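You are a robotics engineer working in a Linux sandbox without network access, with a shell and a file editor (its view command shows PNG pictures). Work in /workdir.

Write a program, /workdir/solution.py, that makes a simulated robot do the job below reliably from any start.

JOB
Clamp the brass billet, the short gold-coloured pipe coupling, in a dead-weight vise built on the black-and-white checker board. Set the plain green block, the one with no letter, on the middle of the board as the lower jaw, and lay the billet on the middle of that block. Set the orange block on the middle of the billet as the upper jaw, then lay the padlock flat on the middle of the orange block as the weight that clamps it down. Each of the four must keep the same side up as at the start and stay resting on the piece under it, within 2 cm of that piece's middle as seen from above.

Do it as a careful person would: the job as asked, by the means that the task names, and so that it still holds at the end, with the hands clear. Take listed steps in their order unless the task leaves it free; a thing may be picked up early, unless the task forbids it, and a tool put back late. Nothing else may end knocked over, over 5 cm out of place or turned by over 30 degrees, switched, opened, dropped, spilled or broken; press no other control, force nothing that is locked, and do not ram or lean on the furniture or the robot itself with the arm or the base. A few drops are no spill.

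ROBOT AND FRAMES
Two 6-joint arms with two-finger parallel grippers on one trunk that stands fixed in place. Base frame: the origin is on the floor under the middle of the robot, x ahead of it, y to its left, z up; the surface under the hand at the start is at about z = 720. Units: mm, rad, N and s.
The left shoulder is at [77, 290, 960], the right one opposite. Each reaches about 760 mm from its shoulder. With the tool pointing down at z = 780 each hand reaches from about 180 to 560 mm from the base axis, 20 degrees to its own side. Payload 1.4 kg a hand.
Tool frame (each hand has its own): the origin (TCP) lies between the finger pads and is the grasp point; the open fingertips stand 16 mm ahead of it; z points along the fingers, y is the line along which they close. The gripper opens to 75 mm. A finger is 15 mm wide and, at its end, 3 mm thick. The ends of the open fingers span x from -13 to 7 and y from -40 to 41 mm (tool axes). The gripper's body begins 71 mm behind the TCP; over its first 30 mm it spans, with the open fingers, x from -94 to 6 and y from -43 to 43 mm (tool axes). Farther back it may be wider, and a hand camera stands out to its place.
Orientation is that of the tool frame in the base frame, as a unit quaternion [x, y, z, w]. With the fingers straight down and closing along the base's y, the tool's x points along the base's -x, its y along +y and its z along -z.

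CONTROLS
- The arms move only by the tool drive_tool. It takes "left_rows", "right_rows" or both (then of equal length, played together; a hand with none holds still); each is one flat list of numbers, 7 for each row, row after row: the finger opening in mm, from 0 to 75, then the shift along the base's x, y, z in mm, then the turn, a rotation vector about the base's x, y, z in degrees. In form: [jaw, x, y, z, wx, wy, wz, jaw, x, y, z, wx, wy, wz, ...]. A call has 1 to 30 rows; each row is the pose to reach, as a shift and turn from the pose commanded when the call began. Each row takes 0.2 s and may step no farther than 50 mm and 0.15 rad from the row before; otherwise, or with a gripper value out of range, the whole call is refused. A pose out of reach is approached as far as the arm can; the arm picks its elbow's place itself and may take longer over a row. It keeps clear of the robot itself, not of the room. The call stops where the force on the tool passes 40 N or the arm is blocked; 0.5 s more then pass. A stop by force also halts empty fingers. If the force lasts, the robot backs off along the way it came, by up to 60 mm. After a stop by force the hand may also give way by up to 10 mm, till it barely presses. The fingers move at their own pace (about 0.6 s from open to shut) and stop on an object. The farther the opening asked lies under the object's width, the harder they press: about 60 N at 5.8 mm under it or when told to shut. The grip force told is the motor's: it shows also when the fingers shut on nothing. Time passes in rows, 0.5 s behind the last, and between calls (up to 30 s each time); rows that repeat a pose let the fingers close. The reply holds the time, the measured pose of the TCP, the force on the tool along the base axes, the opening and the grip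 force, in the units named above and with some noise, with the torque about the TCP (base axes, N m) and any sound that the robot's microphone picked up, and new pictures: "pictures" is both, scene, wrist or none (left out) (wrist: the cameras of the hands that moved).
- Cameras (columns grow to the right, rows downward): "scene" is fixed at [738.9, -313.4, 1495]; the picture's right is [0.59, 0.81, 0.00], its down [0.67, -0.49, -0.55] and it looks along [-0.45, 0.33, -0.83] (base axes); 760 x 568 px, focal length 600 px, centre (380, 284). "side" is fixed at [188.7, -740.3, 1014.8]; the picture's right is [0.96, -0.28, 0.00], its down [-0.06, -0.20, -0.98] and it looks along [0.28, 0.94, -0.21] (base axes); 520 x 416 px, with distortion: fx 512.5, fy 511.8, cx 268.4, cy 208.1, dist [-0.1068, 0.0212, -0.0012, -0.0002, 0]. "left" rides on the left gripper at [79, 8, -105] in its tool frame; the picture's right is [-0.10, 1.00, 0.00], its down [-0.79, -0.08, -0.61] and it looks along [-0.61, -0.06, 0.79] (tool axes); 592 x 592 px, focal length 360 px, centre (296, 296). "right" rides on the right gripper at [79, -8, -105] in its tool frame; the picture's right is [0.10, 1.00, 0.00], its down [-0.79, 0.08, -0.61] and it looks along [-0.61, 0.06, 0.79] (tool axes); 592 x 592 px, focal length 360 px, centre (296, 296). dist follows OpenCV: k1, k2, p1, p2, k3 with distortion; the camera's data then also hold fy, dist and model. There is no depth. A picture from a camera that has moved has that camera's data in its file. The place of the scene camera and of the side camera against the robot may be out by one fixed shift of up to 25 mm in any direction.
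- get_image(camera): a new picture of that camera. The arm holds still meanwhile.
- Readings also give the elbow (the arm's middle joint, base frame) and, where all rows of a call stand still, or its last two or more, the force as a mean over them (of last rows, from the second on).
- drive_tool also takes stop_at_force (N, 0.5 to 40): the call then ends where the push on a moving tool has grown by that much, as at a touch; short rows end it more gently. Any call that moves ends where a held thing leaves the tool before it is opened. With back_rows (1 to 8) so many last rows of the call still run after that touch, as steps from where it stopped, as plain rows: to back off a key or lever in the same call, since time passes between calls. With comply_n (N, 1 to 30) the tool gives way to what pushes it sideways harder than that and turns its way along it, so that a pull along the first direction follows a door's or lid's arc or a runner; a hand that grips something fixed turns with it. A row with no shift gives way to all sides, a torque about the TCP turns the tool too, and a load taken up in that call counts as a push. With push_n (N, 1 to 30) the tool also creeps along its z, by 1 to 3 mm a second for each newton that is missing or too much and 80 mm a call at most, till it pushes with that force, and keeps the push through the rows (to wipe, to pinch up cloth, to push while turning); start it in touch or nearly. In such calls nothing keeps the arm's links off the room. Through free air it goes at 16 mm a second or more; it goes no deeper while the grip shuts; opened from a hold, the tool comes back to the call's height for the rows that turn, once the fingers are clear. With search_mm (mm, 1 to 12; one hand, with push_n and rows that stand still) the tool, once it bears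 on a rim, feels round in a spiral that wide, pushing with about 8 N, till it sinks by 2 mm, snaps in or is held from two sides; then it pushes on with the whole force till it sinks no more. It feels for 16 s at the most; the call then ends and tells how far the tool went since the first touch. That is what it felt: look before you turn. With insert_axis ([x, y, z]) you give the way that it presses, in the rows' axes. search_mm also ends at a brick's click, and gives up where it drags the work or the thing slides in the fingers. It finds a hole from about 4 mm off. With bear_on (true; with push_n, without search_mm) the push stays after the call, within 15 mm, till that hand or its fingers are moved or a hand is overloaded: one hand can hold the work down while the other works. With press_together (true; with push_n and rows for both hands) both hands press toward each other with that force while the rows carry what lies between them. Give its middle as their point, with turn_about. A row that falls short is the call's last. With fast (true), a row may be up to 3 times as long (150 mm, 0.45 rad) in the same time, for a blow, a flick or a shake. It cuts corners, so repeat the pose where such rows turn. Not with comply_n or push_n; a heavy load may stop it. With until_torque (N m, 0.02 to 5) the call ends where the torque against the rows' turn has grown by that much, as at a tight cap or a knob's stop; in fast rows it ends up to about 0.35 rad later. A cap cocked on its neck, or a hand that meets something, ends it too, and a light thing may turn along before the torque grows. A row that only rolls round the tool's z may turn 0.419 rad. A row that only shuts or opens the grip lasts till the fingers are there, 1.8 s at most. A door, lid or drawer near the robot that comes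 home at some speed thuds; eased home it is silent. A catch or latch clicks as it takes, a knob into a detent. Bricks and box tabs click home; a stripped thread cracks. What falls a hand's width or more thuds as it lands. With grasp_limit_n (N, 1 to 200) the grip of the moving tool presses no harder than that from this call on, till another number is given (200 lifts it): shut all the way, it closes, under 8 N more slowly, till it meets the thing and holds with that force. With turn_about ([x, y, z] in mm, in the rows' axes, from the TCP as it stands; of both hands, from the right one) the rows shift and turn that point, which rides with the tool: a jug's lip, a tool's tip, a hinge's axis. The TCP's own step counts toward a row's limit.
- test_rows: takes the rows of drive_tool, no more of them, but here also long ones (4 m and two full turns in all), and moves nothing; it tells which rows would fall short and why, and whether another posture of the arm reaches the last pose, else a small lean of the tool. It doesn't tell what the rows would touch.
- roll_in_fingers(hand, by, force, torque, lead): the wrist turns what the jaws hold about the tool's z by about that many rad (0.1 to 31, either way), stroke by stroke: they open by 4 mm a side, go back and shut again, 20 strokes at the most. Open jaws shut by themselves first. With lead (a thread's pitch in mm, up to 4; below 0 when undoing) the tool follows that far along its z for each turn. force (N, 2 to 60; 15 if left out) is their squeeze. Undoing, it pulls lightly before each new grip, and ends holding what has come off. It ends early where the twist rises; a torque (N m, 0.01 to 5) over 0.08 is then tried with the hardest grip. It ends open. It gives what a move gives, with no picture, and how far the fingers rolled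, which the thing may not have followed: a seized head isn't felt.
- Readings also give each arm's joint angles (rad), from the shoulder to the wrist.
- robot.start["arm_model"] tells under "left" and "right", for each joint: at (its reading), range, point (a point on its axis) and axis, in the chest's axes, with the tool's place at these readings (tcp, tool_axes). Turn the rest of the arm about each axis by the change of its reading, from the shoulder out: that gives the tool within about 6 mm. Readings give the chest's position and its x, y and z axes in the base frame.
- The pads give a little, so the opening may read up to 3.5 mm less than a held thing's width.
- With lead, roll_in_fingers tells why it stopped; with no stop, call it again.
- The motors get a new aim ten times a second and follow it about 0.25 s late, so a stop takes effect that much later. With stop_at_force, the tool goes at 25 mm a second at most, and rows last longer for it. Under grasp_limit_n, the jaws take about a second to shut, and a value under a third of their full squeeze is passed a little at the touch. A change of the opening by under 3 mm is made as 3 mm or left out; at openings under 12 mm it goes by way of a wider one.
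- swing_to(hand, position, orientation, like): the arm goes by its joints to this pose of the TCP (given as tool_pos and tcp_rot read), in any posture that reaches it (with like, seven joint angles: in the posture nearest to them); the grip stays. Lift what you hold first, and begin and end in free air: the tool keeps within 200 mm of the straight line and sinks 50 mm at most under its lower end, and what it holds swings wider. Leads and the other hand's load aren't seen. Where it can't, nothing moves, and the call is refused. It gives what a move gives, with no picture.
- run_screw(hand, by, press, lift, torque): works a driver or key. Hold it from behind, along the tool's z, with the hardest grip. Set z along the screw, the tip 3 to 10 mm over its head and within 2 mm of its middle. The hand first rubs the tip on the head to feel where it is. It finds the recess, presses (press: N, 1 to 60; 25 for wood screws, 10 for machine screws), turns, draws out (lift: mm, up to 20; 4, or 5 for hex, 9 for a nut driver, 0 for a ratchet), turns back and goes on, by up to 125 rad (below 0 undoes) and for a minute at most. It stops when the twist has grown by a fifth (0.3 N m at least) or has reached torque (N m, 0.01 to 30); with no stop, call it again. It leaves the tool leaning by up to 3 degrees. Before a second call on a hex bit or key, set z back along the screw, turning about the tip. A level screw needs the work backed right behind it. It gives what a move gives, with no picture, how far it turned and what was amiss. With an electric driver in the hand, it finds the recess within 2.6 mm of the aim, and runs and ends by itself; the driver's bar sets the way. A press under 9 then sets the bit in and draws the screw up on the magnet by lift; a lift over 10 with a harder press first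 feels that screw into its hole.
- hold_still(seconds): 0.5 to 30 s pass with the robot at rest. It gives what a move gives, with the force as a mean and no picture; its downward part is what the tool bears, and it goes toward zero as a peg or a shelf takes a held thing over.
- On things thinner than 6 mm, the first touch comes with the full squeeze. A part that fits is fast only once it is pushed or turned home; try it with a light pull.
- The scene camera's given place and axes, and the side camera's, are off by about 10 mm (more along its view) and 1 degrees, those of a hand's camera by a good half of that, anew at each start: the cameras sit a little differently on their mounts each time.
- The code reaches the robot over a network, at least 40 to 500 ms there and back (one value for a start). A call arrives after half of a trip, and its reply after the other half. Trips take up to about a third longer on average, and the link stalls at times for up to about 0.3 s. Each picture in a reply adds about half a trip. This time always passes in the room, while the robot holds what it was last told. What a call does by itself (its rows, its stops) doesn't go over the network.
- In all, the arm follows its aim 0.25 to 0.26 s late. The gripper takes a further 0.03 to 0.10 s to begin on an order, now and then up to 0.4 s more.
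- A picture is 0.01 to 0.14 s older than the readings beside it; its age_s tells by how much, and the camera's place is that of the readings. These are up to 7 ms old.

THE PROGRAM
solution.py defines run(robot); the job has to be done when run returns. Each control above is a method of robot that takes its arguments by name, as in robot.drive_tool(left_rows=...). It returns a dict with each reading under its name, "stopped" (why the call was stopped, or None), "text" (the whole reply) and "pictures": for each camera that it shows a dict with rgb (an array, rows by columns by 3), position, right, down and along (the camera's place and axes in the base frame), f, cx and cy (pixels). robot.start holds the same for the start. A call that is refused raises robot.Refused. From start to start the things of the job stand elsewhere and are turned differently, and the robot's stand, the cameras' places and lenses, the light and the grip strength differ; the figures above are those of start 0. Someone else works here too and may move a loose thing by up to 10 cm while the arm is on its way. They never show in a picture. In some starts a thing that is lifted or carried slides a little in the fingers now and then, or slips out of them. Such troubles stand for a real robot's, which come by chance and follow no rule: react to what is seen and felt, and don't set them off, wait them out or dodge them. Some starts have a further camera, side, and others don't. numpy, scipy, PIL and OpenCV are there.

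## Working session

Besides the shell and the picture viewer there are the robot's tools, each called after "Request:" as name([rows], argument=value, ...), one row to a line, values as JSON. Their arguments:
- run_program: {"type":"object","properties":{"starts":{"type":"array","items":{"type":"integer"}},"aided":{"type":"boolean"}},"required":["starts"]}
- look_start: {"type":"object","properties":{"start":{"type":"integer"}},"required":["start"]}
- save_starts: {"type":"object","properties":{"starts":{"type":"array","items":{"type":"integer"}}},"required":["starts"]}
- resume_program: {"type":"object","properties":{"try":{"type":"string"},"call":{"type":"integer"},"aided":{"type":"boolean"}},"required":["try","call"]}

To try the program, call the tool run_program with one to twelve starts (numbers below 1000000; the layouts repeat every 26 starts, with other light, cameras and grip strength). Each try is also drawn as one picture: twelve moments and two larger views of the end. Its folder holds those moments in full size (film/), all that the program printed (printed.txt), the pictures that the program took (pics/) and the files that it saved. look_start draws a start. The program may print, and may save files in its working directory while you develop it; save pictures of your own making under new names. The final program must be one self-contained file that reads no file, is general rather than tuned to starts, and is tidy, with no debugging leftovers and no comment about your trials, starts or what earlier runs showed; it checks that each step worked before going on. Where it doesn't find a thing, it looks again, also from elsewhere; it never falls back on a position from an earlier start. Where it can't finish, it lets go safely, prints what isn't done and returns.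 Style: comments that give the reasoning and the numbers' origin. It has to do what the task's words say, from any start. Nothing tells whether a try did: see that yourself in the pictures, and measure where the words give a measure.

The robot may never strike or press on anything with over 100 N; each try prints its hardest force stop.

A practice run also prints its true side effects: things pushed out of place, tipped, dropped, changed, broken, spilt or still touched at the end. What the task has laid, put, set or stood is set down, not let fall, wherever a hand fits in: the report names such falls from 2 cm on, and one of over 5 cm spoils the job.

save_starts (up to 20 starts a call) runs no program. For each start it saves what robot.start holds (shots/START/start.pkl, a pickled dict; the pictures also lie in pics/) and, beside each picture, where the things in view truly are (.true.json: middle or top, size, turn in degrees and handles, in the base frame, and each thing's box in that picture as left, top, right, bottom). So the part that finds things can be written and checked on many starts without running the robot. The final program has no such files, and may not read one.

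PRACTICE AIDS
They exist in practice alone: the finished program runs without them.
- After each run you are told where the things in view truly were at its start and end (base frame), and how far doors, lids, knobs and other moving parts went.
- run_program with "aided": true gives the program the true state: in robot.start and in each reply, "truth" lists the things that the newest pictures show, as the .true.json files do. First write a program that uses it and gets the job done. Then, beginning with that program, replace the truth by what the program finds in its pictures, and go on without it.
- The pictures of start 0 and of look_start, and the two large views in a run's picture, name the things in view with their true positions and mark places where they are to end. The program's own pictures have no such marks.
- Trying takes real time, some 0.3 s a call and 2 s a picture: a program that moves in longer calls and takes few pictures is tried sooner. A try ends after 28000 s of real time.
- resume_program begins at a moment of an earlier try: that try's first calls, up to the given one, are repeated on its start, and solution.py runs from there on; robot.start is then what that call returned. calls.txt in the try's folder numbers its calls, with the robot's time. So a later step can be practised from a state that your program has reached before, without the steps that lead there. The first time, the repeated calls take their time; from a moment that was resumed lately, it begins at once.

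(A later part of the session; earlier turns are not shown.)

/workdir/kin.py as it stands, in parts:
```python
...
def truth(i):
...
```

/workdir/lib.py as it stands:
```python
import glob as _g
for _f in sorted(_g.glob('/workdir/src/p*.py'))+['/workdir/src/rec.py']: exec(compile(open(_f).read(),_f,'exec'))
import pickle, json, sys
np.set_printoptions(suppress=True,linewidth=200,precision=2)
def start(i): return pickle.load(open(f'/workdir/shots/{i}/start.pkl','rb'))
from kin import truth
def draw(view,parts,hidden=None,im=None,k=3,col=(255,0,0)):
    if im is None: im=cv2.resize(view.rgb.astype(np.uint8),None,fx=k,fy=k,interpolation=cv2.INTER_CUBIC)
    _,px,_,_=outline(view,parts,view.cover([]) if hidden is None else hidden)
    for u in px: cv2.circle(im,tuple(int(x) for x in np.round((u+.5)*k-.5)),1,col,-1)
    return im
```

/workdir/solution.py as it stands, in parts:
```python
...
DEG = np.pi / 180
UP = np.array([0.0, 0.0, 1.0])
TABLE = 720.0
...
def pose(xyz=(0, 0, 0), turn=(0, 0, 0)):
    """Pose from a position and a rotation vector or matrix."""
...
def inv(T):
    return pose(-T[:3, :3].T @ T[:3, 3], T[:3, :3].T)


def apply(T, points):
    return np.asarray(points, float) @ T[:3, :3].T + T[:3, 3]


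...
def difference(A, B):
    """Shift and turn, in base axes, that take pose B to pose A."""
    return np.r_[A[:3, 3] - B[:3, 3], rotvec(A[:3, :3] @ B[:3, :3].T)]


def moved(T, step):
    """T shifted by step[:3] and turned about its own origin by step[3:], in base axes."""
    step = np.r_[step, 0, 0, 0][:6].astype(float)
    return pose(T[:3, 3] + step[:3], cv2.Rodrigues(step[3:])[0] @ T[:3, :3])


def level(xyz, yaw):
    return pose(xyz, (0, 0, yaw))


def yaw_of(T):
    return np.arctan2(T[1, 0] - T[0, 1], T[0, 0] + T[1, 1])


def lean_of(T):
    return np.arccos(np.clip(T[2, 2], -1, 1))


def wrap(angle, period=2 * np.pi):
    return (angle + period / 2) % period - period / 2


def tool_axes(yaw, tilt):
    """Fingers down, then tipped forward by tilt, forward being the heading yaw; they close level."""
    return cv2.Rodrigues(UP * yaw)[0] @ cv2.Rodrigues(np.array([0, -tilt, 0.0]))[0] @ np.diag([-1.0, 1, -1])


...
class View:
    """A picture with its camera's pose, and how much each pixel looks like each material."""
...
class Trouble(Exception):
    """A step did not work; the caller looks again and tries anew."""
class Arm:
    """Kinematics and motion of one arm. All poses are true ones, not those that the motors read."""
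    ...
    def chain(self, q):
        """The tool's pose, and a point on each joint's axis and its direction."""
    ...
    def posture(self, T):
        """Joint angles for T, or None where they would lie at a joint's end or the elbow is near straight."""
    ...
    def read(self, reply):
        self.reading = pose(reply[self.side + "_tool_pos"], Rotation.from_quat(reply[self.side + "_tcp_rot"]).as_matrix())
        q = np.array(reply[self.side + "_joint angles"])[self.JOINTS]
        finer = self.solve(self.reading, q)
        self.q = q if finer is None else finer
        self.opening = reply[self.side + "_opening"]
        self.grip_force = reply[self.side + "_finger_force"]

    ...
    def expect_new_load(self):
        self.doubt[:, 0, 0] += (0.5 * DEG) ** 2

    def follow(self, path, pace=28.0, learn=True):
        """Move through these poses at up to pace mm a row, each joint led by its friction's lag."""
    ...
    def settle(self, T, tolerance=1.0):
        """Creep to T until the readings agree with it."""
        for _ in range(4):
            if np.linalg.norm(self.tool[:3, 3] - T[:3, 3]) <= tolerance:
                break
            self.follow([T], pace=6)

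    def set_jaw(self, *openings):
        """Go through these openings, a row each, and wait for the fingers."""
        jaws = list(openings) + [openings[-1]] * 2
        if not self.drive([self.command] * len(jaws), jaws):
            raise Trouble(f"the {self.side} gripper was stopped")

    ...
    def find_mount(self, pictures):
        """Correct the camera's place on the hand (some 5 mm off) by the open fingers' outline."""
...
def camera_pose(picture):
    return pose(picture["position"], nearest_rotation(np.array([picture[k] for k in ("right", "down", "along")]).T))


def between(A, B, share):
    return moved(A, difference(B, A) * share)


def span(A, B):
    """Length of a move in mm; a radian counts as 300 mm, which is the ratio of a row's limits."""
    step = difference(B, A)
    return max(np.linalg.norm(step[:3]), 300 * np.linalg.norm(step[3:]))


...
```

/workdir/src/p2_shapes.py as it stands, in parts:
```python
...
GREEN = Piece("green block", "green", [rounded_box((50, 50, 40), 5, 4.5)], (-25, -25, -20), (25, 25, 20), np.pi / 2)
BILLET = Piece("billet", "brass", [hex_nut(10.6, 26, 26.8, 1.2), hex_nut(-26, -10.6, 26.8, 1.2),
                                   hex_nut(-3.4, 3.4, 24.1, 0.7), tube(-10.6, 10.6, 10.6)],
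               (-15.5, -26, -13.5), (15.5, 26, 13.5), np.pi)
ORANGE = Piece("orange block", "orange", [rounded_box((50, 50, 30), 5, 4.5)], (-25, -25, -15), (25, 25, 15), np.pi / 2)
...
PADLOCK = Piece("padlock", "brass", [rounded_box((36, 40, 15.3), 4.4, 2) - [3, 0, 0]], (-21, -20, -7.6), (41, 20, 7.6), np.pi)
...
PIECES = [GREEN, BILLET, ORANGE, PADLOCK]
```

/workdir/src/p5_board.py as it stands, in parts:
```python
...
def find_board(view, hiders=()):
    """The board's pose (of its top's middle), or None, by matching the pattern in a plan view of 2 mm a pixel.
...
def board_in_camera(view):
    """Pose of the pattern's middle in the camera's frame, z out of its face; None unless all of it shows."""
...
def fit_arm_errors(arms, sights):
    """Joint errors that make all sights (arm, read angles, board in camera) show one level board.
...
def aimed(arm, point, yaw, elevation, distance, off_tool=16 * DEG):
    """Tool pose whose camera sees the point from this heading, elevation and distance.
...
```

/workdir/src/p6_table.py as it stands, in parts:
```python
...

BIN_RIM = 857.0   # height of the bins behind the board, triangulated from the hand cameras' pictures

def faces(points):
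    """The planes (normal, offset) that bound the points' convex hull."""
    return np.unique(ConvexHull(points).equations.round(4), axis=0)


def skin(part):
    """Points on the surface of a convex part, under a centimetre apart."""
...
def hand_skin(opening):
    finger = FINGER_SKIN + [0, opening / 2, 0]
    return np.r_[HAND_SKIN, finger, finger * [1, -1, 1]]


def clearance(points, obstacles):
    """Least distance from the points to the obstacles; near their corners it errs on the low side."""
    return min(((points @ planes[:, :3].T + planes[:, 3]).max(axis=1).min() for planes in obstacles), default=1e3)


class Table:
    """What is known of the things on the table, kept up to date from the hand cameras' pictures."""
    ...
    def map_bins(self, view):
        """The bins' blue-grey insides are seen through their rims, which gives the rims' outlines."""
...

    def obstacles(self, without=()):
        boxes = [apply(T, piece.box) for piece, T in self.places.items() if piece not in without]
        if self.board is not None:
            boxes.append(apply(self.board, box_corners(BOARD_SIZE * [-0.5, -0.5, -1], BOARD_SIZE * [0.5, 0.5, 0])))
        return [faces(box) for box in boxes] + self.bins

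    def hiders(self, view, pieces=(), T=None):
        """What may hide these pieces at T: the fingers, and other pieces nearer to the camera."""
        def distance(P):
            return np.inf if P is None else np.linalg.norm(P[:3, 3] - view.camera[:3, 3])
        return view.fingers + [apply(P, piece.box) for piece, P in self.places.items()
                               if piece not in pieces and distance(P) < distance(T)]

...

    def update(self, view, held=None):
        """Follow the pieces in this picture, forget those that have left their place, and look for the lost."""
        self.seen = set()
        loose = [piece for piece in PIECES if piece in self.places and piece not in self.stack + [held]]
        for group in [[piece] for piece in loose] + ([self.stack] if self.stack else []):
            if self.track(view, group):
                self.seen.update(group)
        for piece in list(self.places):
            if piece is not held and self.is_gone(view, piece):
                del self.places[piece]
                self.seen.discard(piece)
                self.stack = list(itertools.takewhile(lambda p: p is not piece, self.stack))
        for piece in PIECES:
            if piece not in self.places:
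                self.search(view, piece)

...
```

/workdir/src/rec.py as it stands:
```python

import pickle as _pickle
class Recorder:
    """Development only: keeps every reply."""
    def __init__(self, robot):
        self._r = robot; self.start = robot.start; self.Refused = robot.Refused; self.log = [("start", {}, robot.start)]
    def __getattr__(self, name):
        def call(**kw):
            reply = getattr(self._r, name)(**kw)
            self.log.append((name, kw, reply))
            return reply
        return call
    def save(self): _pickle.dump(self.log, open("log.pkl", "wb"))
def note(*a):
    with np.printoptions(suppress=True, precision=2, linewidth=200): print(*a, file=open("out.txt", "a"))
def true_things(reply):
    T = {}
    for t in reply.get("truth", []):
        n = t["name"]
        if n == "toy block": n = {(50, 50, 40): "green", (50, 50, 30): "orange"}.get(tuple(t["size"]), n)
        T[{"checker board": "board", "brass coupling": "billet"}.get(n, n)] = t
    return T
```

```bash
cd /workdir; cat > src/p7_plan.py <<'E'
# ---------------------------------------------------------------- choosing grips and ways

BACK = 75.0   # a grip begins and ends this far back along the fingers, where the camera sees the whole piece


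def backed(T, distance):
    return T @ pose((0, 0, -distance))


def heading_of(T):
    return np.arctan2(-T[0, 1], T[1, 1])


def grip(piece, T, heading, tilt):
    """Tool pose that grips the piece at T squarely, from the nearest heading that allows it.

    The fingers pass through the balance point and end short of the underside, so that they
    touch neither the table nor the stack. Their lowest corner is at x = 6.5, z = 16.
    """
    heading += wrap(yaw_of(T) - heading, piece.period)
    beyond = (0.32 * piece.height - 6.5 * np.sin(tilt)) / np.cos(tilt)
    return backed(pose(T[:3, 3], tool_axes(heading, tilt)), 16 - beyond)


def rate(arm, T, piece, obstacles):
    """How awkward it is to take or leave the piece with the tool at T, and the opening for that."""
    if abs(wrap(heading_of(T) - arm.heading(T[:3, 3]))) > 95 * DEG:
        return np.inf, None
    postures = [arm.posture(P) for P in (T, moved(T, UP * 25), backed(T, BACK))]
    if any(q is None for q in postures):
        return np.inf, None
    q = postures[0]
    strain = (max(0, 1.0 - q[2]) / 0.25) ** 2 + ((q[4] - np.pi / 2) / (40 * DEG)) ** 2 + (q[5] / (60 * DEG)) ** 2
    options = []
    for extra, opening in enumerate((75.0, piece.width + 14)):
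        room = min(clearance(apply(backed(T, d), hand_skin(opening)), obstacles) for d in (0, 25, 50, BACK))
        options.append((strain + extra + (max(0, 20 - room) / 8) ** 2 if room > 2 else np.inf, opening))
    return min(options)


def best_put(arm, table, piece, in_hand, point):
    """(cost, the piece's yaw, opening) for setting the piece down on the point."""
    obstacles, options = table.obstacles([piece], above=point[2]), []
    for yaw in np.arange(0, 360, 15) * DEG:
        cost, opening = rate(arm, level(point + UP * piece.height / 2, yaw) @ inv(in_hand), piece, obstacles)
        options.append((cost, yaw, opening))
    return min(options, key=lambda option: option[0])


def plan_move(arms, table, piece, point):
    """The best (arm, heading, tilt, opening) to take the piece to the point, or None.

    The piece has to stay level, so the tool keeps its tilt. The farther out, the more tilt
    it needs; at about 20 degrees the camera sees best, and beyond 45 it would touch the table.
    """
    T = table.places[piece]
    obstacles = table.obstacles([piece], above=T[2, 3] - piece.height / 2)
    takes = []
    for arm, tilt, turn in itertools.product(arms, np.arange(10, 46, 5) * DEG, np.arange(0, 6.2, piece.period)):
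        cost, opening = rate(arm, grip(piece, T, yaw_of(T) + turn, tilt), piece, obstacles)
        takes.append((cost + ((tilt / DEG - 20) / 10) ** 2, (arm, yaw_of(T) + turn, tilt, opening)))
    least, best = np.inf, None
    for cost, take in sorted(takes, key=lambda option: option[0]):
        if cost < least:
            arm, heading, tilt, _ = take
            cost += best_put(arm, table, piece, inv(grip(piece, T, heading, tilt)) @ T, point)[0]
            if cost < least:
                least, best = cost, take
    return best


def plan_way(arm, goal, points, obstacles):
    """The shortest way to the goal that keeps these points (in the tool frame) 15 mm clear, or nearly so."""
    def room(T):
        placed = apply(T, points)
        return min(clearance(placed, obstacles), placed[:, 2].min() - TABLE + 5)

    def detours(T):
        home = np.r_[arm.base - T[:2, 3], 0] / np.linalg.norm(arm.base - T[:2, 3])
        poses = [moved(T, home * back + UP * up) for back in (0, 60, 130) for up in (0, 25, 60, 120)]
        return [T] + [P for P in poses[1:] if arm.posture(P) is not None]

    def length(way):
        return sum(span(A, B) for A, B in zip(way, way[1:]))

    start = arm.tool
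    needed = min(5, room(start) - 1, room(goal) - 1)
    least, best = np.inf, None
    for way in sorted(([start, A, B, goal] for A in detours(start) for B in detours(goal)), key=length):
        cost = length(way)
        for A, B in zip(way, way[1:]):
            count = int(span(A, B) // 12) + 1
            for k in range(count):
                if cost < least:
                    gap = room(between(A, B, (k + 0.5) / count))
                    cost += np.inf if gap < needed else span(A, B) / count * (max(0, 15 - gap) / 3) ** 2
        if cost < least:
            least, best = cost, way[1:]
    if best is None:
        raise Trouble("there is no clear way")
    return best


E
python3 - <<'E'
s=open('/workdir/src/p6_table.py').read()
s=s.replace('''    def obstacles(self, without=()):
''','''    def obstacles(self, without=(), above=0):
        """The bins, and the things that rise over the given height, as lists of planes."""
''').replace("return [faces(box) for box in boxes] + self.bins","return [faces(box) for box in boxes if box[:, 2].max() > above + 7] + self.bins")
s=s.replace('''    def update(self, view, held=None):''','''    def free_spots(self, piece):
        """Points on the table with room for the piece. The table is convex, so it is there between known spots."""
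        obstacles = self.obstacles([piece])
        spots = [np.r_[a + (b - a) * share, TABLE] for a, b in itertools.combinations(self.spots, 2) for share in (0, 0.35, 0.65, 1)]
        return [spot for spot in np.unique(np.round(spots), axis=0) if clearance(spot[None], obstacles) > 55]

    def update(self, view, held=None):''')
open('/workdir/src/p6_table.py','w').write(s)
E
cat > src/p8_job.py <<'E'
# ---------------------------------------------------------------- the job

class Job:
    def __init__(self, robot):
        self.robot = robot
        self.arms = [Arm(robot, "right"), Arm(robot, "left")]
        self.table = Table()
        self.arm = None                       # the arm at work; the other one waits aside
        self.held, self.in_hand = None, None  # the piece in its fingers, and that piece's pose in the tool frame

    # ---- moving and looking

    def go(self, arm, goal):
        if arm is not self.arm:
            self.park()
            self.arm = arm
        points = hand_skin(arm.opening)
        if self.held:
            points = np.r_[points, apply(self.in_hand, skin(self.held.box))]
        arm.follow(plan_way(arm, goal, points, self.table.obstacles([self.held])), pace=18 if self.held else 28)

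    def park(self):
        if self.arm:
            self.go(self.arm, pose([240, 1.25 * self.arm.base[1], 960], tool_axes(0, 10 * DEG)))
            self.arm = None

    def look(self):
        """Take a picture with the working hand, and bring all that is known up to date."""
        view = self.arm.look()
        if self.held:
            self.check_grip()
            # Between the pads, a piece can only slide along them and turn about the line of closing.
            tool = self.arm.tool
            result = fit(view, [self.held.shape], tool @ self.in_hand, [4, 1, 4, DEG, 4 * DEG, DEG],
                         view.fingers, reach=26, axes=tool[:3, :3])
            if result.match < 0.5:
                raise Trouble(f"the {self.held.name} is not seen where the fingers should hold it")
            self.in_hand = inv(tool) @ result.T
            self.table.places[self.held] = result.T
        self.table.update(view, self.held)
        if not self.table.stack and self.held is GREEN:
            self.board = find_board(view, self.table.hiders(view))
        return view

    def check_grip(self):
        if abs(self.arm.opening - self.held.width) > 5:
            raise Trouble(f"the fingers do not hold the {self.held.name}")

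    def survey_poses(self):
        """Poses above the bins' rims: first those that show the bins and the whole table, then others."""
        for x, y, z, yaw, tilt in [(440, 165, 1040, 0, 30), (370, 150, 1010, 0, 5), (300, 60, 960, -20, 5),
                                   (350, 300, 960, 0, 10), (450, 60, 960, -30, 15), (440, 250, 950, -40, 20)]:
            for arm in self.arms:
                side = np.sign(arm.base[1])
                yield arm, pose([x, side * y, z], tool_axes(side * yaw * DEG, tilt * DEG))

    def close_poses(self, point):
        """Clear poses from which a hand sees the point from about 20 cm."""
        obstacles = self.table.obstacles()
        for turn, elevation in [(0, 50), (30, 40), (-30, 40), (0, 30)]:
            for arm in sorted(self.arms, key=lambda arm: np.linalg.norm(arm.base - point[:2])):
                T = aimed(arm, point, arm.heading(point) + turn * DEG, elevation * DEG, 240)
                if arm.posture(T) is not None and clearance(apply(T, hand_skin(75)), obstacles) > 20:
                    yield arm, T
                    break

    def locate(self, piece):
        """Get a clear look at the piece: where it should be, else all over the table."""
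        known = self.table.places.get(piece)
        for arm, T in itertools.chain([] if known is None else self.close_poses(known[:3, 3]), self.survey_poses()):
            self.go(arm, T)
            self.look()
            if piece in self.table.seen:
                return
        self.table.places.pop(piece, None)
        raise Trouble(f"the {piece.name} is not to be seen lying right side up")

    # ---- getting ready

    def board_roughly(self):
        picture = self.robot.get_image(camera="scene")["pictures"]["scene"]
        board = find_board(View(picture, camera_pose(picture)))
        for arm, T in self.survey_poses():
            if board is None:
                self.go(arm, T)
                board = find_board(arm.look())
        if board is None:
            raise Trouble("the board is not to be seen")
        return board[:3, 3]

    def calibrate(self):
        """The hands lie degrees off their readings. Six looks at the board with each show by how much."""
        for self.arm in self.arms:
            self.park()
        middle, sights = self.board_roughly(), []
        for arm in self.arms:
            pictures = []
            for T in calibration_poses(arm, middle):
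                self.go(arm, T)
                pictures.append(arm.picture())
                seen = board_in_camera(arm.view(pictures[-1], arm.q))
                if seen is not None:
                    sights.append((arm, arm.q, seen))
            if sum(sight[0] is arm for sight in sights) < 4:
                raise Trouble(f"the {arm.side} camera does not show the whole board often enough")
            arm.find_mount(pictures)
        errors, board, misfits = fit_arm_errors(self.arms, sights)
        if misfits.max() > 3:
            raise Trouble("the looks at the board disagree")
        for arm, found in zip(self.arms, errors):
            arm.errors, arm.mount = found[:11], arm.mount @ pose(turn=found[11:])
        self.table.board = board

    def survey(self):
        poses = list(self.survey_poses())
        for k in (1, 3, 0, 2):   # one arm's two poses, then the other's
            self.go(*poses[k])
            view = self.look()
            if k < 2:
                self.table.map_bins(view)
        self.table.spots = [T[:2, 3] for T in [self.table.board, *self.table.places.values()]]

    # ---- taking and setting down

    def take(self, piece, arm, heading, tilt, opening):
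        planned = self.table.places[piece]
        self.go(arm, backed(grip(piece, planned, heading, tilt), BACK))
        arm.set_jaw(opening)
        # First to where the fingertips are 1 cm over the piece, then round it; each time by a new picture.
        for back in [(piece.height + 8) / np.cos(tilt), 0, 0, 0, 0]:
            self.look()
            if piece not in self.table.seen:
                raise Trouble(f"the {piece.name} is not where it was")
            T = self.table.places[piece]
            goal = grip(piece, T, heading, tilt)
            if span(goal, grip(piece, planned, heading, tilt)) > 25:
                raise Trouble(f"the {piece.name} has moved")
            miss = apply(inv(goal), arm.tool[:3, 3])
            if np.all(np.abs(miss) < [2, 3, 1.5]):
                break
            if abs(miss[1]) > 3 and miss[2] < -5:
                arm.follow([backed(goal, -miss[2])], pace=8)
            arm.follow([backed(goal, back)], pace=8)
            arm.settle(backed(goal, back))
        else:
            raise Trouble(f"the fingers do not get round the {piece.name}")
        self.held, self.in_hand = piece, inv(goal) @ level(T[:3, 3], yaw_of(T))
        arm.set_jaw(piece.width + 6, piece.width, 0, 0)
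        self.check_grip()
        arm.expect_new_load()
        arm.follow([moved(arm.tool, UP * 15)], pace=8)
        self.look()

    def put(self, spot=None):
        """Set the held piece down on the stack, or on a spot of the table."""
        arm, piece, table = self.arm, self.held, self.table

        def point():
            return table.seat() if spot is None else spot

        def over(gap):
            return level(point() + UP * (piece.height / 2 + gap), yaw) @ inv(self.in_hand)

        cost, yaw, opening = best_put(arm, table, piece, self.in_hand, point())
        if cost == np.inf:
            raise Trouble(f"the {piece.name} cannot be set down as it is held")
        self.go(arm, over(20))
        down = False
        for _ in range(12):
            self.look()
            if spot is None and not table.seen.issuperset(table.stack):
                raise Trouble("the stack is not where it was")
            T = table.places[piece]
            aside, gap = np.linalg.norm(T[:2, 3] - point()[:2]), T[2, 3] - piece.height / 2 - point()[2]
            if down and aside < 3.5:
                return self.release(opening)
            if down:
                arm.follow([moved(arm.tool, UP * 5)], pace=4, learn=False)
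            down = not down and aside < 2 and gap < 8 and lean_of(T) < 3 * DEG
            if down:
                self.touch_down(gap)
            else:
                arm.follow([over(5 if aside < 10 else 20)], pace=6)
                arm.settle(over(5 if aside < 10 else 20))
        raise Trouble(f"the {piece.name} does not come to rest over its place")

    def touch_down(self, gap, limit=12):
        """Creep down until the tool stays 2 mm behind. The arm is soft, so that presses with under 1 N."""
        start = self.arm.tool
        for depth in np.arange(gap + 1, gap + limit, 1.5):
            self.arm.follow([moved(start, -UP * depth)], pace=3, learn=False)
            if self.arm.tool[2, 3] - (start[2, 3] - depth) > 2:
                return
        raise Trouble("nothing is felt under the hand")

    def release(self, opening):
        arm = self.arm
        arm.set_jaw(arm.opening + 4, arm.opening + 4, opening)
        self.held = None
        arm.expect_new_load()
        arm.follow([backed(arm.tool, BACK)], pace=10)
        self.look()

    def move(self, piece):
        """Bring the piece to the seat, or nearer to the arm that can."""
        seat = self.table.seat()
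        take = plan_move(self.arms, self.table, piece, seat)
        if take is None:
            base = min((arm.base for arm in self.arms), key=lambda base: np.linalg.norm(base - seat[:2]))
            return self.move_aside(piece, base)
        self.take(piece, *take)
        self.put()

    def move_aside(self, piece, toward):
        for spot in sorted(self.table.free_spots(piece), key=lambda spot: np.linalg.norm(spot[:2] - toward)):
            take = plan_move(self.arms, self.table, piece, spot)
            if take is not None:
                self.take(piece, *take)
                return self.put(spot)
        raise Trouble(f"no hand can get at the {piece.name}")

    def build(self):
        table = self.table
        for _ in range(14):
            if len(table.stack) == len(PIECES):
                return
            piece = PIECES[len(table.stack)]
            if piece not in table.places:
                self.locate(piece)
            offset = table.offset(piece)
            if np.linalg.norm(offset[:2]) < 10 and abs(offset[2]) < 7:
                if piece not in table.seen:
                    self.locate(piece)
                else:
                    table.stack.append(piece)
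            else:
                self.move(piece)


def run(robot):
    job = Job(robot)
    job.calibrate()
    job.survey()
    job.build()
    job.park()
E
cat >> src/p5_board.py <<'E'
def calibration_poses(arm, middle):
    """Six poses above the bins' rims that look at the board, with joint angles as different as can be."""
    options = []
    for turn, elevation, distance in itertools.product((-35, -18, 0, 18, 35), (40, 50, 60, 70), (260, 320, 400)):
        T = aimed(arm, middle, arm.heading(middle) + turn * DEG, elevation * DEG, distance)
        q = arm.posture(T) if T[2, 3] > 900 and T[0, 3] > 280 else None
        if q is not None:
            options.append((T, q))
    chosen = options[len(options) // 2:][:1]
    while 0 < len(chosen) < 6:
        chosen.append(max(options, key=lambda option: min(np.linalg.norm(option[1] - q) for _, q in chosen)))
    return [T for T, q in sorted(chosen, key=lambda option: option[1][5])]


E
cat > src/dev.py <<'E'

import time as _time, traceback as _tb
_run = run
_state = {}
def _name(p): return p.name.split()[0]
def _fmt(T): return np.r_[T[:3,3], yaw_of(T)/DEG, np.arcsin(T[:2,2])/DEG].round(1)
def _wrap(cls, name, after=None, before=None):
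    f = getattr(cls, name)
    def g(self, *a, **k):
        if before: before(self, *a, **k)
        r = f(self, *a, **k)
        if after: after(self, r, *a, **k)
        return r
    setattr(cls, name, g)
def _t():
    L = _state['rec'].log
    return f"[{len(L)-1} {L[-1][2].get('t', 0):.0f}s]"
def _after_look(job, view):
    rep = _state['rec'].log[-1][2]; tr = true_things(rep); tb = job.table
    _state['looks'].append(dict(call=len(_state['rec'].log)-1, side=job.arm.side, tool=job.arm.tool, mount=job.arm.mount, opening=job.arm.opening,
        held=job.held and job.held.name, in_hand=job.in_hand, places={p.name: T for p, T in tb.places.items()}, stack=len(tb.stack), board=tb.board, seen=[p.name for p in tb.seen]))
    s = f"{_t()} look {job.arm.side} tool {job.arm.tool[:3,3].round(1)} open {job.arm.opening} seen {[_name(p) for p in PIECES if p in tb.seen]} lost {[_name(p) for p in PIECES if p not in tb.places]} stack {len(tb.stack)}"
    if job.held: s += f"\n      held {_name(job.held)} in hand {job.in_hand[:3,3].round(1)} pose {_fmt(tb.places[job.held])} fit {_state.get('hfit')}"
    if len(tb.stack) < 4 and tb.board is not None:
        p = PIECES[len(tb.stack)]
        if p in tb.places and np.linalg.norm(tb.offset(p)) < 60:
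            s += f"\n      offset {tb.offset(p).round(1)}"
            below = 'board' if p is GREEN else _name(PIECES[len(tb.stack)-1])
            if _name(p) in tr and below in tr:
                a, b = tr[_name(p)], tr[below]
                s += f" true {np.array(a['centre']) - b['centre']} yaw {a['yaw']} {a.get('z_range', '')}"
    note(s)
_fit = fit
def fit(view, shapes, guess, spread, hiders=(), reach=16, axes=None):
    r = _fit(view, shapes, guess, spread, hiders, reach, np.eye(3) if axes is None else axes)
    if axes is not None: _state['hfit'] = (round(float(r.seen), 2), round(float(r.match), 2))
    return r
_wrap(Job, 'look', _after_look)
_wrap(Job, 'take', None, lambda j, p, arm, h, t, o: note(_t(), 'TAKE', p.name, arm.side, 'heading', round(wrap(h)/DEG), 'tilt', round(t/DEG), 'open', o, _fmt(j.table.places[p])))
_wrap(Job, 'put', None, lambda j, spot=None: note(_t(), 'PUT', j.held.name, spot))
_wrap(Job, 'locate', None, lambda j, p: note(_t(), 'LOCATE', p.name))
_wrap(Job, 'release', None, lambda j, o: note(_t(), 'RELEASE'))
_wrap(Job, 'calibrate', lambda j, r: note(_t(), 'calibrated', _fmt(j.table.board), [(a.errors/DEG).round(1) for a in j.arms]))
_wrap(Job, '__init__', lambda j, r, robot: _state.__setitem__('job', j))
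_wrap(Arm, 'follow', lambda a, r, path, pace=28.0, learn=True: note(f"   {_t()} follow {a.side} n{len(path)} pace {pace} to {path[-1][:3,3].round(1)} miss {(difference(a.tool, path[-1])*[1,1,1,57.3,57.3,57.3]).round(1)} lead {a.lead.round(1)} F {_state['rec'].log[-1][2][a.side+'_wrist_force']}"))
_ti = Trouble.__init__
def _tinit(self, *a): note(_t(), 'TROUBLE', *a, '|', _state['rec'].log[-1][2].get('stopped')); _ti(self, *a)
Trouble.__init__ = _tinit
def run(robot):
    _state['rec'] = rec = Recorder(robot); _state['looks'] = []; t0 = _time.process_time()
    try: _run(rec)
    except Exception: note(_tb.format_exc()); print('EXC')
    finally:
        note('cpu', _time.process_time() - t0); rec.save(); _pickle.dump(_state['looks'], open('looks.pkl', 'wb'))
E
cat > build.sh <<'E'
#!/bin/sh
cd /workdir
if [ "$1" = final ]; then cat src/p*.py > solution.py; else cat src/p*.py src/rec.py src/dev.py $1 > solution.py; fi
python3 -m py_compile solution.py
E
chmod +x build.sh; ./build.sh
cat > g11.py <<'E'
from lib import *
import types,time
names={'green':GREEN,'billet':BILLET,'orange':ORANGE,'padlock':PADLOCK}
for i in range(26):
    Tt=truth(i); rob=types.SimpleNamespace(start=start(i)); arms=[Arm(rob,s) for s in('right','left')]
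    W=Table(); W.board=level(Tt['board']['centre'][:2]+[730],Tt['board']['yaw']*DEG)
    for n,P in names.items():
        W.places[P]=level(Tt[n]['centre'],(Tt[n]['yaw']+90)*DEG)@pose([-10 if P is PADLOCK else 0,0,0])
    W.spots=[T[:2,3] for T in [W.board,*W.places.values()]]; o=[]; t=time.time()
    for n,P in names.items():
        for _ in range(2):
            seat=W.seat(); k=plan_move(arms,W,P,seat); point=seat
            if k is None:
                base=min((a.base for a in arms),key=lambda b:np.linalg.norm(b-seat[:2]))
                for point in sorted(W.free_spots(P),key=lambda s:np.linalg.norm(s[:2]-base)):
                    k=plan_move(arms,W,P,point)
                    if k: break
            a,h,tilt,op=k; T=W.places[P]; c,yaw,op2=best_put(a,W,P,inv(grip(P,T,h,tilt))@T,point)
            o.append(f"{n[0]}{'' if point is seat else '>'+str(point[:2])} {a.side[0]} h{wrap(h)/DEG:.0f} t{tilt/DEG:.0f} o{op:.0f} c{c:.1f}")
            W.places[P]=level(point+UP*P.height/2,yaw)
            if point is seat: break
        W.stack.append(P)
    print(i,' | '.join(o),round(time.time()-t,1))
E
python3 g11.py
```

```text
0 g r h37 t30 o75 c0.1 | b r h0 t30 o75 c0.2 | o l h-21 t40 o75 c1.2 | p r h0 t30 o75 c0.7 4.9
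1 g r h63 t25 o75 c0.0 | b r h0 t25 o75 c0.0 | o l h-63 t35 o75 c0.1 | p r h0 t25 o75 c0.2 3.3
2 g r h31 t20 o75 c0.0 | b r h0 t20 o75 c0.0 | o l h-43 t30 o75 c1.0 | p r h0 t20 o75 c0.0 2.2
3 g r h56 t20 o75 c0.0 | b r h0 t20 o75 c0.1 | o r h70 t40 o75 c0.0 | p r h0 t25 o75 c0.0 1.9
4 g r h65 t25 o75 c0.6 | b r h0 t25 o75 c0.8 | o l h4 t30 o75 c0.2 | p r h0 t30 o75 c0.0 3.9
5 g r h90 t20 o75 c0.0 | b r h0 t20 o75 c0.0 | o l h0 t35 o75 c0.1 | p r h0 t30 o75 c0.0 2.4
6 g r h38 t25 o75 c0.1 | b r h0 t25 o75 c0.1 | o l h-28 t30 o75 c0.0 | p r h0 t25 o75 c0.6 3.2
7 g l h-28 t30 o75 c0.5 | b l h0 t30 o75 c0.5 | o l h-28 t30 o75 c1.0 | p r h0 t35 o75 c0.1 5.0
8 g r h38 t20 o75 c0.0 | b r h0 t20 o75 c0.0 | o l h13 t35 o75 c0.2 | p r h0 t20 o75 c0.0 2.5
9 g r h8 t20 o75 c0.0 | b r h0 t20 o75 c0.0 | o r h11 t25 o75 c0.0 | p r h0 t20 o75 c0.0 2.0
10 g r h36 t25 o75 c0.0 | b r h0 t20 o75 c0.0 | o l h-55 t40 o75 c1.3 | p r h0 t20 o75 c0.0 2.1
11 g l h-7 t25 o75 c0.0 | b l h0 t25 o75 c0.0 | o l h-46 t25 o75 c0.0 | p r h0 t30 o75 c0.1 2.6
12 g r h87 t25 o75 c0.0 | b r h0 t25 o75 c0.1 | o l h11 t45 o75 c0.4 | p r h0 t25 o75 c0.5 3.0
13 g r h43 t25 o75 c0.0 | b r h0 t25 o75 c0.0 | o r h45 t35 o75 c0.0 | p r h0 t25 o75 c0.0 2.2
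14 g l h-36 t30 o75 c0.8 | b l h0 t30 o75 c0.9 | o l h-27 t35 o75 c0.0 | p l h0 t35 o75 c0.0 5.6
15 g r h95 t25 o75 c0.0 | b r h0 t25 o75 c0.0 | o l h-4 t45 o75 c0.2 | p r h0 t25 o75 c0.0 2.6
16 g l h-3 t35 o75 c1.5 | b l h0 t35 o75 c1.4 | o l h-11 t40 o75 c0.1 | p r h0 t40 o75 c1.0 5.5
17 g r h65 t30 o75 c0.0 | b r h0 t20 o75 c0.0 | o l h-12 t35 o75 c0.5 | p r h0 t20 o75 c0.0 2.7
18 g r h44 t20 o75 c0.0 | b r h0 t20 o75 c0.0 | o l h-29 t40 o75 c1.9 | p r h0 t20 o75 c0.0 2.0
19 g r h67 t30 o75 c0.0 | b r h0 t25 o75 c0.6 | o l h-8 t40 o75 c0.9 | p r h0 t30 o75 c0.0 3.6
20 g r h24 t20 o75 c0.0 | b r h0 t20 o75 c0.0 | o r h58 t45 o75 c0.0 | p r h0 t20 o75 c0.2 1.3
21 g r h102 t20 o75 c0.0 | b r h0 t20 o75 c0.0 | o r h18 t25 o75 c0.0 | p r h0 t20 o75 c0.0 1.4
22 g r h20 t30 o75 c0.2 | b r h0 t30 o75 c0.2 | o>[466. -86.] l h1 t25 o75 c0.0 | o r h45 t30 o75 c0.5 | p r h0 t30 o75 c0.7 3.6
23 g r h1 t20 o75 c0.0 | b r h0 t20 o66 c0.0 | o r h16 t20 o75 c0.0 | p r h0 t20 o75 c0.0 1.2
24 g r h93 t20 o75 c0.0 | b l h0 t25 o75 c0.0 | o l h-15 t25 o75 c0.0 | p r h0 t20 o75 c0.0 1.5
25 g r h47 t25 o75 c0.5 | b r h0 t25 o75 c0.7 | o l h-25 t35 o75 c1.5 | p r h0 t30 o75 c0.0 4.3
```

Request:
run_program(starts=[2,0], aided=true)

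```text
start 2: the program ran to its end; ended at 145 s after 71 calls; force stops 0; side effects: none; picture: runs/008_start2/film.png
truly, at the start (base frame, mm): toy block middle [391.0, 126.0, 740.0], turned -149.0 degrees; checker board middle [525.0, -75.0, 725.0], turned -144.0 degrees; brass coupling middle [355.0, -51.0, 734.0], turned -90.0 degrees; toy block middle [528.0, 147.0, 735.0], turned 137.0 degrees; padlock middle [361.0, -251.0, 727.0], turned -90.0 degrees; yo-yo middle [727.0, 325.0, 748.0], turned -89.0 degrees
truly, at the end (base frame, mm): toy block middle [528.0, -75.0, 750.0], turned -150.0 degrees; checker board middle [525.0, -75.0, 725.0], turned -144.0 degrees; brass coupling middle [342.0, -129.0, 734.0], turned -90.0 degrees; toy block middle [528.0, 147.0, 735.0], turned 137.0 degrees; padlock middle [361.0, -251.0, 727.0], turned -90.0 degrees
EXC

start 0: the program ran to its end; ended at 206 s after 102 calls; force stops 0; side effects: spare block is still touched; picture: runs/008_start0/film.png
truly, at the start (base frame, mm): toy block middle [413.0, 91.0, 740.0], turned 37.0 degrees; checker board middle [597.0, -53.0, 725.0], turned -63.0 degrees; brass coupling middle [393.0, 12.0, 734.0], turned -90.0 degrees; toy block middle [540.0, 121.0, 735.0], turned 69.0 degrees; padlock middle [404.0, -221.0, 727.0], turned -90.0 degrees
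truly, at the end (base frame, mm): toy block middle [598.0, -51.0, 750.0], turned 30.0 degrees; checker board middle [597.0, -53.0, 725.0], turned -63.0 degrees; brass coupling middle [599.0, -52.0, 784.0], turned -61.0 degrees; toy block middle [604.0, -49.0, 831.0], turned 59.0 degrees; padlock middle [404.0, -221.0, 727.0], turned -90.0 degrees
EXC
```

```bash
cd /workdir; cat runs/008_start0/out.txt | cut -c1-230 | tail -n +20
```

```text
[32 77s] look left tool [ 371.   149.6 1008. ] open 75.0 seen ['green', 'billet', 'orange'] lost ['padlock'] stack 0
   [33 81s] follow left n3 pace 28 to [240.  374.9 960. ] miss [ 1.1  0.3  0.1  0.3 -0.3 -0.1] lead [-1. -1.  1. -1. -1. -1.] F [3.8, -0.3, 1.2]
   [34 86s] follow right n3 pace 28 to [ 440. -165. 1040.] miss [-1.4  0.4  0.1 -0.2  0.3 -0.1] lead [ 1.  1. -1.  1.  1.  1.] F [-3.9, -2.9, -2.9]
[35 86s] look right tool [ 438.6 -164.6 1040.1] open 75.0 seen ['orange'] lost ['padlock'] stack 0
   [36 90s] follow right n3 pace 28 to [ 370. -150. 1010.] miss [ 0.8  1.3  2.3  0.  -0.1  0. ] lead [ 1.  1. -1.  1. -1.  1.] F [-2.9, -2.3, -2.2]
[37 90s] look right tool [ 370.8 -148.7 1012.3] open 75.0 seen ['green', 'billet', 'orange', 'padlock'] lost [] stack 0
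[37 90s] TAKE green block right heading 38 tilt 30 open 75.0 [410.9 100.6 737.8  37.8  -0.    0. ]
   [38 96s] follow right n3 pace 28 to [379.3  76.1 807. ] miss [ 1.2 -2.   1.3 -0.2  0.   0.1] lead [ 1.  1. -1. -1.  1. -1.] F [-2.7, -4.5, 1.1]
[40 98s] look right tool [380.5  74.3 808.3] open 75.0 seen ['green', 'billet', 'orange'] lost [] stack 0
   [41 100s] follow right n1 pace 8 to [390.9  80.8 789.7] miss [ 0.9 -0.1  1.1  0.3  0.   0.1] lead [-1.  1. -1. -1. -1. -1.] F [-2.1, -3.0, 1.4]
   [42 101s] follow right n1 pace 6 to [390.9  80.8 789.7] miss [-0.1  0.7  1.4 -0.1 -0.4  0. ] lead [ 1.   1.  -1.   0.8  1.   1. ] F [1.1, 0.3, 0.7]
   [43 102s] follow right n1 pace 6 to [390.9  80.8 789.7] miss [-1.3  1.4  0.9 -0.1 -0.1  0.1] lead [-1.   1.  -0.8  0.6 -1.   1. ] F [-2.3, -2.2, 1.0]
   [44 103s] follow right n1 pace 6 to [390.9  80.8 789.7] miss [-0.6 -0.4 -1.1  0.2  0.2 -0.2] lead [-1.  1.  1. -1. -1. -1.] F [0.8, 0.8, 1.5]
   [45 104s] follow right n1 pace 6 to [390.9  80.8 789.7] miss [ 0.3 -1.5 -1.1 -0.1 -0.1 -0. ] lead [-0.2  1.  -1.   1.   1.  -1. ] F [-2.7, -3.3, -0.3]
[46 105s] look right tool [391.4  79.4 788.7] open 75.0 seen ['green', 'billet', 'orange'] lost [] stack 0
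   [47 108s] follow right n1 pace 8 to [412.9  98.1 742.2] miss [-0.2 -0.1  0.7 -0.3 -0.1  0.1] lead [-1.  1. -1. -1. -1. -1.] F [-3.4, -3.4, 1.9]
[48 109s] look right tool [412.8  97.9 743. ] open 75.0 seen ['green', 'billet'] lost [] stack 0
   [50 112s] follow right n1 pace 8 to [414.5  99.4 758.6] miss [ 1.2  0.5 -0.2  0.1 -0.1  0.1] lead [-1. -1. -1.  1. -1. -1.] F [0.9, 1.5, -1.7]
[51 113s] look right tool [415.7  99.9 758.4] open 49.0 seen ['billet'] lost [] stack 0
      held green in hand [ 3.1 -0.5  4.7] pose [ 4.157e+02  9.930e+01  7.528e+02  3.810e+01  4.000e-01 -2.000e-01] fit (0.7, 1.0)
[51 113s] PUT green block None
   [52 118s] follow right n3 pace 18 to [601.3 -41.5 775.6] miss [-3.  -0.7 -0.7 -0.   0.5 -0.1] lead [-1.  1. -1.  1. -1. -1.] F [-6.5, -2.7, 0.5]
[53 119s] look right tool [598.4 -42.2 774.9] open 49.0 seen [] lost [] stack 0
      held green in hand [ 3.5 -0.7  3.9] pose [ 5.978e+02 -4.330e+01  7.698e+02  2.930e+01  8.000e-01  3.000e-01] fit (0.7, 0.98)
      offset [-3.5 -1.2 19.8] true [-2. -1. 46.] yaw 29.0 
   [54 121s] follow right n1 pace 6 to [601.8 -41.  760.2] miss [-1.3 -1.  -1.9 -0.1  0.6 -0.1] lead [-1.  1.  1. -1. -1. -1.] F [-1.8, -0.2, 1.5]
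   [55 122s] follow right n1 pace 6 to [601.8 -41.  760.2] miss [-0.1 -1.7 -3.4 -0.   0.1  0. ] lead [ 0.7 -1.   1.  -1.   1.  -1. ] F [2.6, 0.5, -1.8]
   [56 124s] follow right n1 pace 6 to [601.8 -41.  760.2] miss [-0.  -1.2 -0.2 -0.1 -0.1 -0.3] lead [ 1. -1. -1.  1.  1.  1.] F [2.6, -0.3, -2.5]
   [57 125s] follow right n1 pace 6 to [601.8 -41.  760.2] miss [ 1.1  0.6  3.1 -0.  -0.2  0.1] lead [ 1.  1. -1.  1. -1. -1.] F [-1.9, -1.0, 1.2]
   [58 126s] follow right n1 pace 6 to [601.8 -41.  760.2] miss [-0.6  0.6 -1.7  0.2 -0.   0.1] lead [ 0.4  1.   1.  -1.  -1.   0.9] F [-4.1, -0.2, 1.6]
[59 127s] look right tool [601.1 -39.9 758.5] open 49.0 seen [] lost [] stack 0
      held green in hand [ 3.8 -0.5  3.5] pose [ 6.001e+02 -4.100e+01  7.536e+02  3.070e+01  2.000e-01  2.000e-01] fit (0.7, 0.99)
      offset [-1.3  1.   3.6] true [ 1.  1. 29.] yaw 30.0 
   [60 129s] follow right n1 pace 3 to [601.1 -39.9 753.9] miss [ 0.3  0.4  2.3  0.  -0.1 -0. ] lead [ 0.5  1.   1.  -1.  -1.   0.9] F [-1.0, -0.7, 1.8]
[61 130s] look right tool [601.2 -39.5 756.1] open 49.0 seen [] lost [] stack 0
      held green in hand [ 3.6 -0.3  3.6] pose [ 6.004e+02 -4.040e+01  7.511e+02  3.130e+01  1.000e-01  2.000e-01] fit (0.7, 0.96)
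      offset [-1.   1.6  1.1] true [ 1.  2. 27.] yaw 30.0 
[61 130s] RELEASE
   [63 135s] follow right n1 pace 10 to [568.2 -59.2 819.8] miss [ 0.1  0.4  0.3 -0.1  0.3 -0. ] lead [-1. -1.  1.  1. -1. -1.] F [1.0, 0.7, -1.8]
[64 136s] look right tool [568.4 -58.8 820.1] open 75.0 seen ['green', 'orange'] lost [] stack 0
      offset [-1.   1.8 -0.8] true [ 0.  1. 25.] yaw 30.0 
[64 136s] TAKE billet right heading 0 tilt 30 open 75.0 [ 394.3   19.7  733.  -180.    -0.     0.3]
   [65 141s] follow right n3 pace 28 to [351.9  19.6 806.4] miss [ 1.5  0.   2.5  0.4 -0.3  0.3] lead [ 1. -1.  1.  1.  1.  1.] F [1.4, 0.4, -1.5]
[67 143s] look right tool [353.3  19.7 809. ] open 75.0 seen ['green', 'billet', 'orange'] lost [] stack 1
   [68 145s] follow right n1 pace 8 to [372.8  18.7 773.9] miss [-0.9  0.4 -0.8  0.2 -0.1 -0.2] lead [-1.  1. -1. -1. -1. -1.] F [-2.9, -2.6, 0.6]
   [69 146s] follow right n1 pace 6 to [372.8  18.7 773.9] miss [-0.2  0.5  0.1 -0.1 -0.1  0. ] lead [-1.  1. -1.  1. -1. -1.] F [-2.5, -2.3, 1.2]
[70 147s] look right tool [372.8  19.1 773.9] open 75.0 seen ['green', 'billet'] lost [] stack 1
   [71 150s] follow right n1 pace 8 to [390.7  19.3 740.6] miss [ 0.9  0.2  1.1  0.  -0.   0.1] lead [-1.  1. -1. -1. -1. -1.] F [-2.6, -2.9, 2.1]
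   [72 151s] follow right n1 pace 6 to [390.7  19.3 740.6] miss [ 0.3  0.6  0.   0.3 -0.1 -0.5] lead [ 0.7  1.   1.  -1.   0.4  1. ] F [-0.6, -3.2, 1.4]
[73 151s] look right tool [391.   20.  740.6] open 75.0 seen ['billet'] lost [] stack 1
   [75 155s] follow right n1 pace 8 to [391.1  20.1 755.6] miss [-0.4  0.2 -0.4  0.1 -0.1 -0.1] lead [ 0.2 -1.  -1.   1.   0.2  0.5] F [-0.1, 0.1, -2.2]
[76 156s] look right tool [390.7  20.3 755.1] open 51.2 seen ['orange'] lost [] stack 1
      held billet in hand [-0.1 -0.4  9.8] pose [ 3.957e+02  2.000e+01  7.467e+02 -1.790e+02 -1.700e+00  1.000e-01] fit (0.69, 0.86)
[76 156s] PUT billet None
   [77 161s] follow right n3 pace 18 to [597.4 -43.9 809.2] miss [-3.  -1.8 -3.1 -0.4  0.5 -0.2] lead [ 0.1  1.  -1.   1.  -0.5 -0. ] F [-7.0, -2.5, 0.8]
[78 162s] look right tool [594.4 -45.7 806.1] open 51.2 seen ['green', 'orange'] lost [] stack 1
      held billet in hand [ 0.2 -0.4  9.4] pose [ 5.983e+02 -4.390e+01  7.977e+02 -1.502e+02  7.000e-01  3.000e-01] fit (0.69, 0.74)
      offset [-1.  -3.1 14.5] true [-2. -3. 48.] yaw -61.0 
   [79 163s] follow right n1 pace 6 to [595.4 -42.7 796.5] miss [-1.   0.6  5.7 -0.2  0.2 -0. ] lead [ 1.  -1.   1.  -1.  -0.1  0.1] F [1.7, 1.1, -1.0]
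   [80 165s] follow right n1 pace 6 to [595.4 -42.7 796.5] miss [-0.4 -0.   0.4 -0.   0.1  0.1] lead [-1.  -0.6  1.  -1.  -1.  -1. ] F [3.3, 1.9, 1.2]
[81 165s] look right tool [595.  -42.8 796.9] open 51.2 seen ['green'] lost [] stack 1
      held billet in hand [ 0.2 -0.4  9.5] pose [ 5.989e+02 -4.100e+01  7.885e+02 -1.498e+02  4.000e-01  2.000e-01] fit (0.69, 0.72)
      offset [-0.1 -0.2  4.8] true [-1.  0. 39.] yaw -61.0 
   [82 167s] follow right n1 pace 3 to [595.  -42.8 791.1] miss [ 1.3 -0.8 -0.3  0.1 -0.1 -0.2] lead [-0.9  1.   1.  -1.  -1.  -0.9] F [-3.5, -1.1, 2.8]
   [83 168s] follow right n1 pace 3 to [595.  -42.8 789.6] miss [ 2.4 -0.1  1.5  0.3 -0.6  0. ] lead [ 1. -1.  1. -1. -1. -1.] F [-4.1, -2.3, 0.0]
   [84 169s] follow right n1 pace 3 to [595.  -42.8 788.1] miss [ 3.  -0.2  2.9  0.1 -0.5  0.1] lead [ 1.   1.  -1.   1.   0.7  1. ] F [-6.2, -3.1, 1.5]
[85 170s] look right tool [598.  -42.9 791.1] open 51.2 seen ['green'] lost [] stack 1
      held billet in hand [-0.  -0.4  9.9] pose [ 6.024e+02 -4.090e+01  7.824e+02 -1.500e+02  3.000e-01  4.000e-01] fit (0.69, 0.7)
      offset [ 2.5  0.6 -0.7] true [ 1. -1. 34.] yaw -61.0 
[85 170s] RELEASE
   [87 175s] follow right n1 pace 10 to [565.7 -61.2 850.9] miss [ 0.1 -0.7 -3.2 -0.1  0.5 -0.1] lead [-1. -1.  1.  1. -1. -1.] F [3.8, 2.5, -0.8]
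[88 176s] look right tool [565.8 -61.9 847.7] open 75.0 seen ['green', 'billet', 'orange'] lost [] stack 1
      offset [ 3.8  1.  -3. ] true [ 1. -1. 34.] yaw -61.0 
[88 176s] TAKE orange block left heading -20 tilt 45 open 75.0 [539.8 133.5 733.4 -20.    0.1   0.2]
   [89 182s] follow right n3 pace 28 to [ 240.  -375.1  960. ] miss [ 1.6 -0.9  3.3 -0.4 -1.2  0.3] lead [-1. -1. -1.  1. -1. -1.] F [0.7, 0.3, -1.4]
   [90 186s] follow left n3 pace 28 to [484.  153.7 792.8] miss [ 0.3  0.5  0.1  0.4 -0.1 -0.1] lead [ 1.  1. -1. -1.  1. -1.] F [-2.6, 1.8, 1.7]
[92 188s] look left tool [484.3 154.1 792.9] open 75.0 seen ['green', 'billet', 'orange'] lost [] stack 2
   [93 190s] follow left n1 pace 8 to [483.4 150.  793.5] miss [ 0.5 -0.5  0.6 -0.1  0.   0.1] lead [ 1.   0.3 -1.  -0.1  1.   1. ] F [-1.1, 0.7, -1.0]
   [94 192s] follow left n1 pace 8 to [498.7 144.4 777.1] miss [-0.3 -0.   0.1 -0.1  0.1  0.1] lead [ 1.  1. -1. -1.  1. -1.] F [-2.4, 0.9, 2.0]
[95 192s] look left tool [498.4 144.4 777.4] open 75.0 seen ['green', 'billet', 'orange'] lost [] stack 2
   [96 195s] follow left n1 pace 8 to [533.9 131.6 739.5] miss [ 0.1  0.2  0.5 -0.2 -0.2 -0.1] lead [ 1.   1.  -1.  -0.9  1.   1. ] F [-3.6, 1.6, 0.7]
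[97 196s] look left tool [534.  131.9 740.1] open 75.0 seen ['green', 'billet', 'orange'] lost [] stack 2
   [99 199s] follow left n1 pace 8 to [535.1 131.7 755. ] miss [-4.3  1.1 -4.2  0.4  0.8 -0.1] lead [ 0.9 -1.   1.   1.   0.9  0.9] F [3.6, -0.8, -3.2]
[100 200s] look left tool [530.8 132.8 750.8] open 49.0 seen ['green', 'billet'] lost [] stack 2
      held orange in hand [0.4 0.5 8.4] pose [ 5.362e+02  1.314e+02  7.445e+02 -1.980e+01  1.100e+00 -3.000e-01] fit (0.69, 0.91)
[100 200s] PUT orange block None
   [101 205s] follow left n3 pace 18 to [598.  -39.1 834.5] miss [ 3.   0.6  3.2 -0.4 -0.6  0.2] lead [-1.   1.  -1.   1.  -0.5 -0.5] F [-8.7, 4.7, 0.4]
[102 206s] look left tool [601.  -38.6 837.8] open 49.0 seen [] lost [] stack 2
      held orange in hand [0.8 0.4 7.9] pose [ 6.057e+02 -4.070e+01  8.318e+02 -2.980e+01 -6.000e-01 -1.000e-01] fit (0.69, 1.0)
      offset [ 2.5  0.8 23.5] true [ 5.  3. 47.] yaw 59.0 
[102 206s] TROUBLE the stack is not where it was | None
Traceback (most recent call last):
  File "solution.py", line 1218, in run
    try: _run(rec)
         ~~~~^^^^^
  File "solution.py", line 1144, in run
    job.build()
    ~~~~~~~~~^^
  File "solution.py", line 1137, in build
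    self.move(piece)
    ~~~~~~~~~^^^^^^^
  File "solution.py", line 1112, in move
    self.put()
    ~~~~~~~~^^
  File "solution.py", line 1178, in g
    r = f(self, *a, **k)
  File "solution.py", line 1072, in put
    raise Trouble("the stack is not where it was")
<run_path>.Trouble: the stack is not where it was

cpu 23.109082487000002
```

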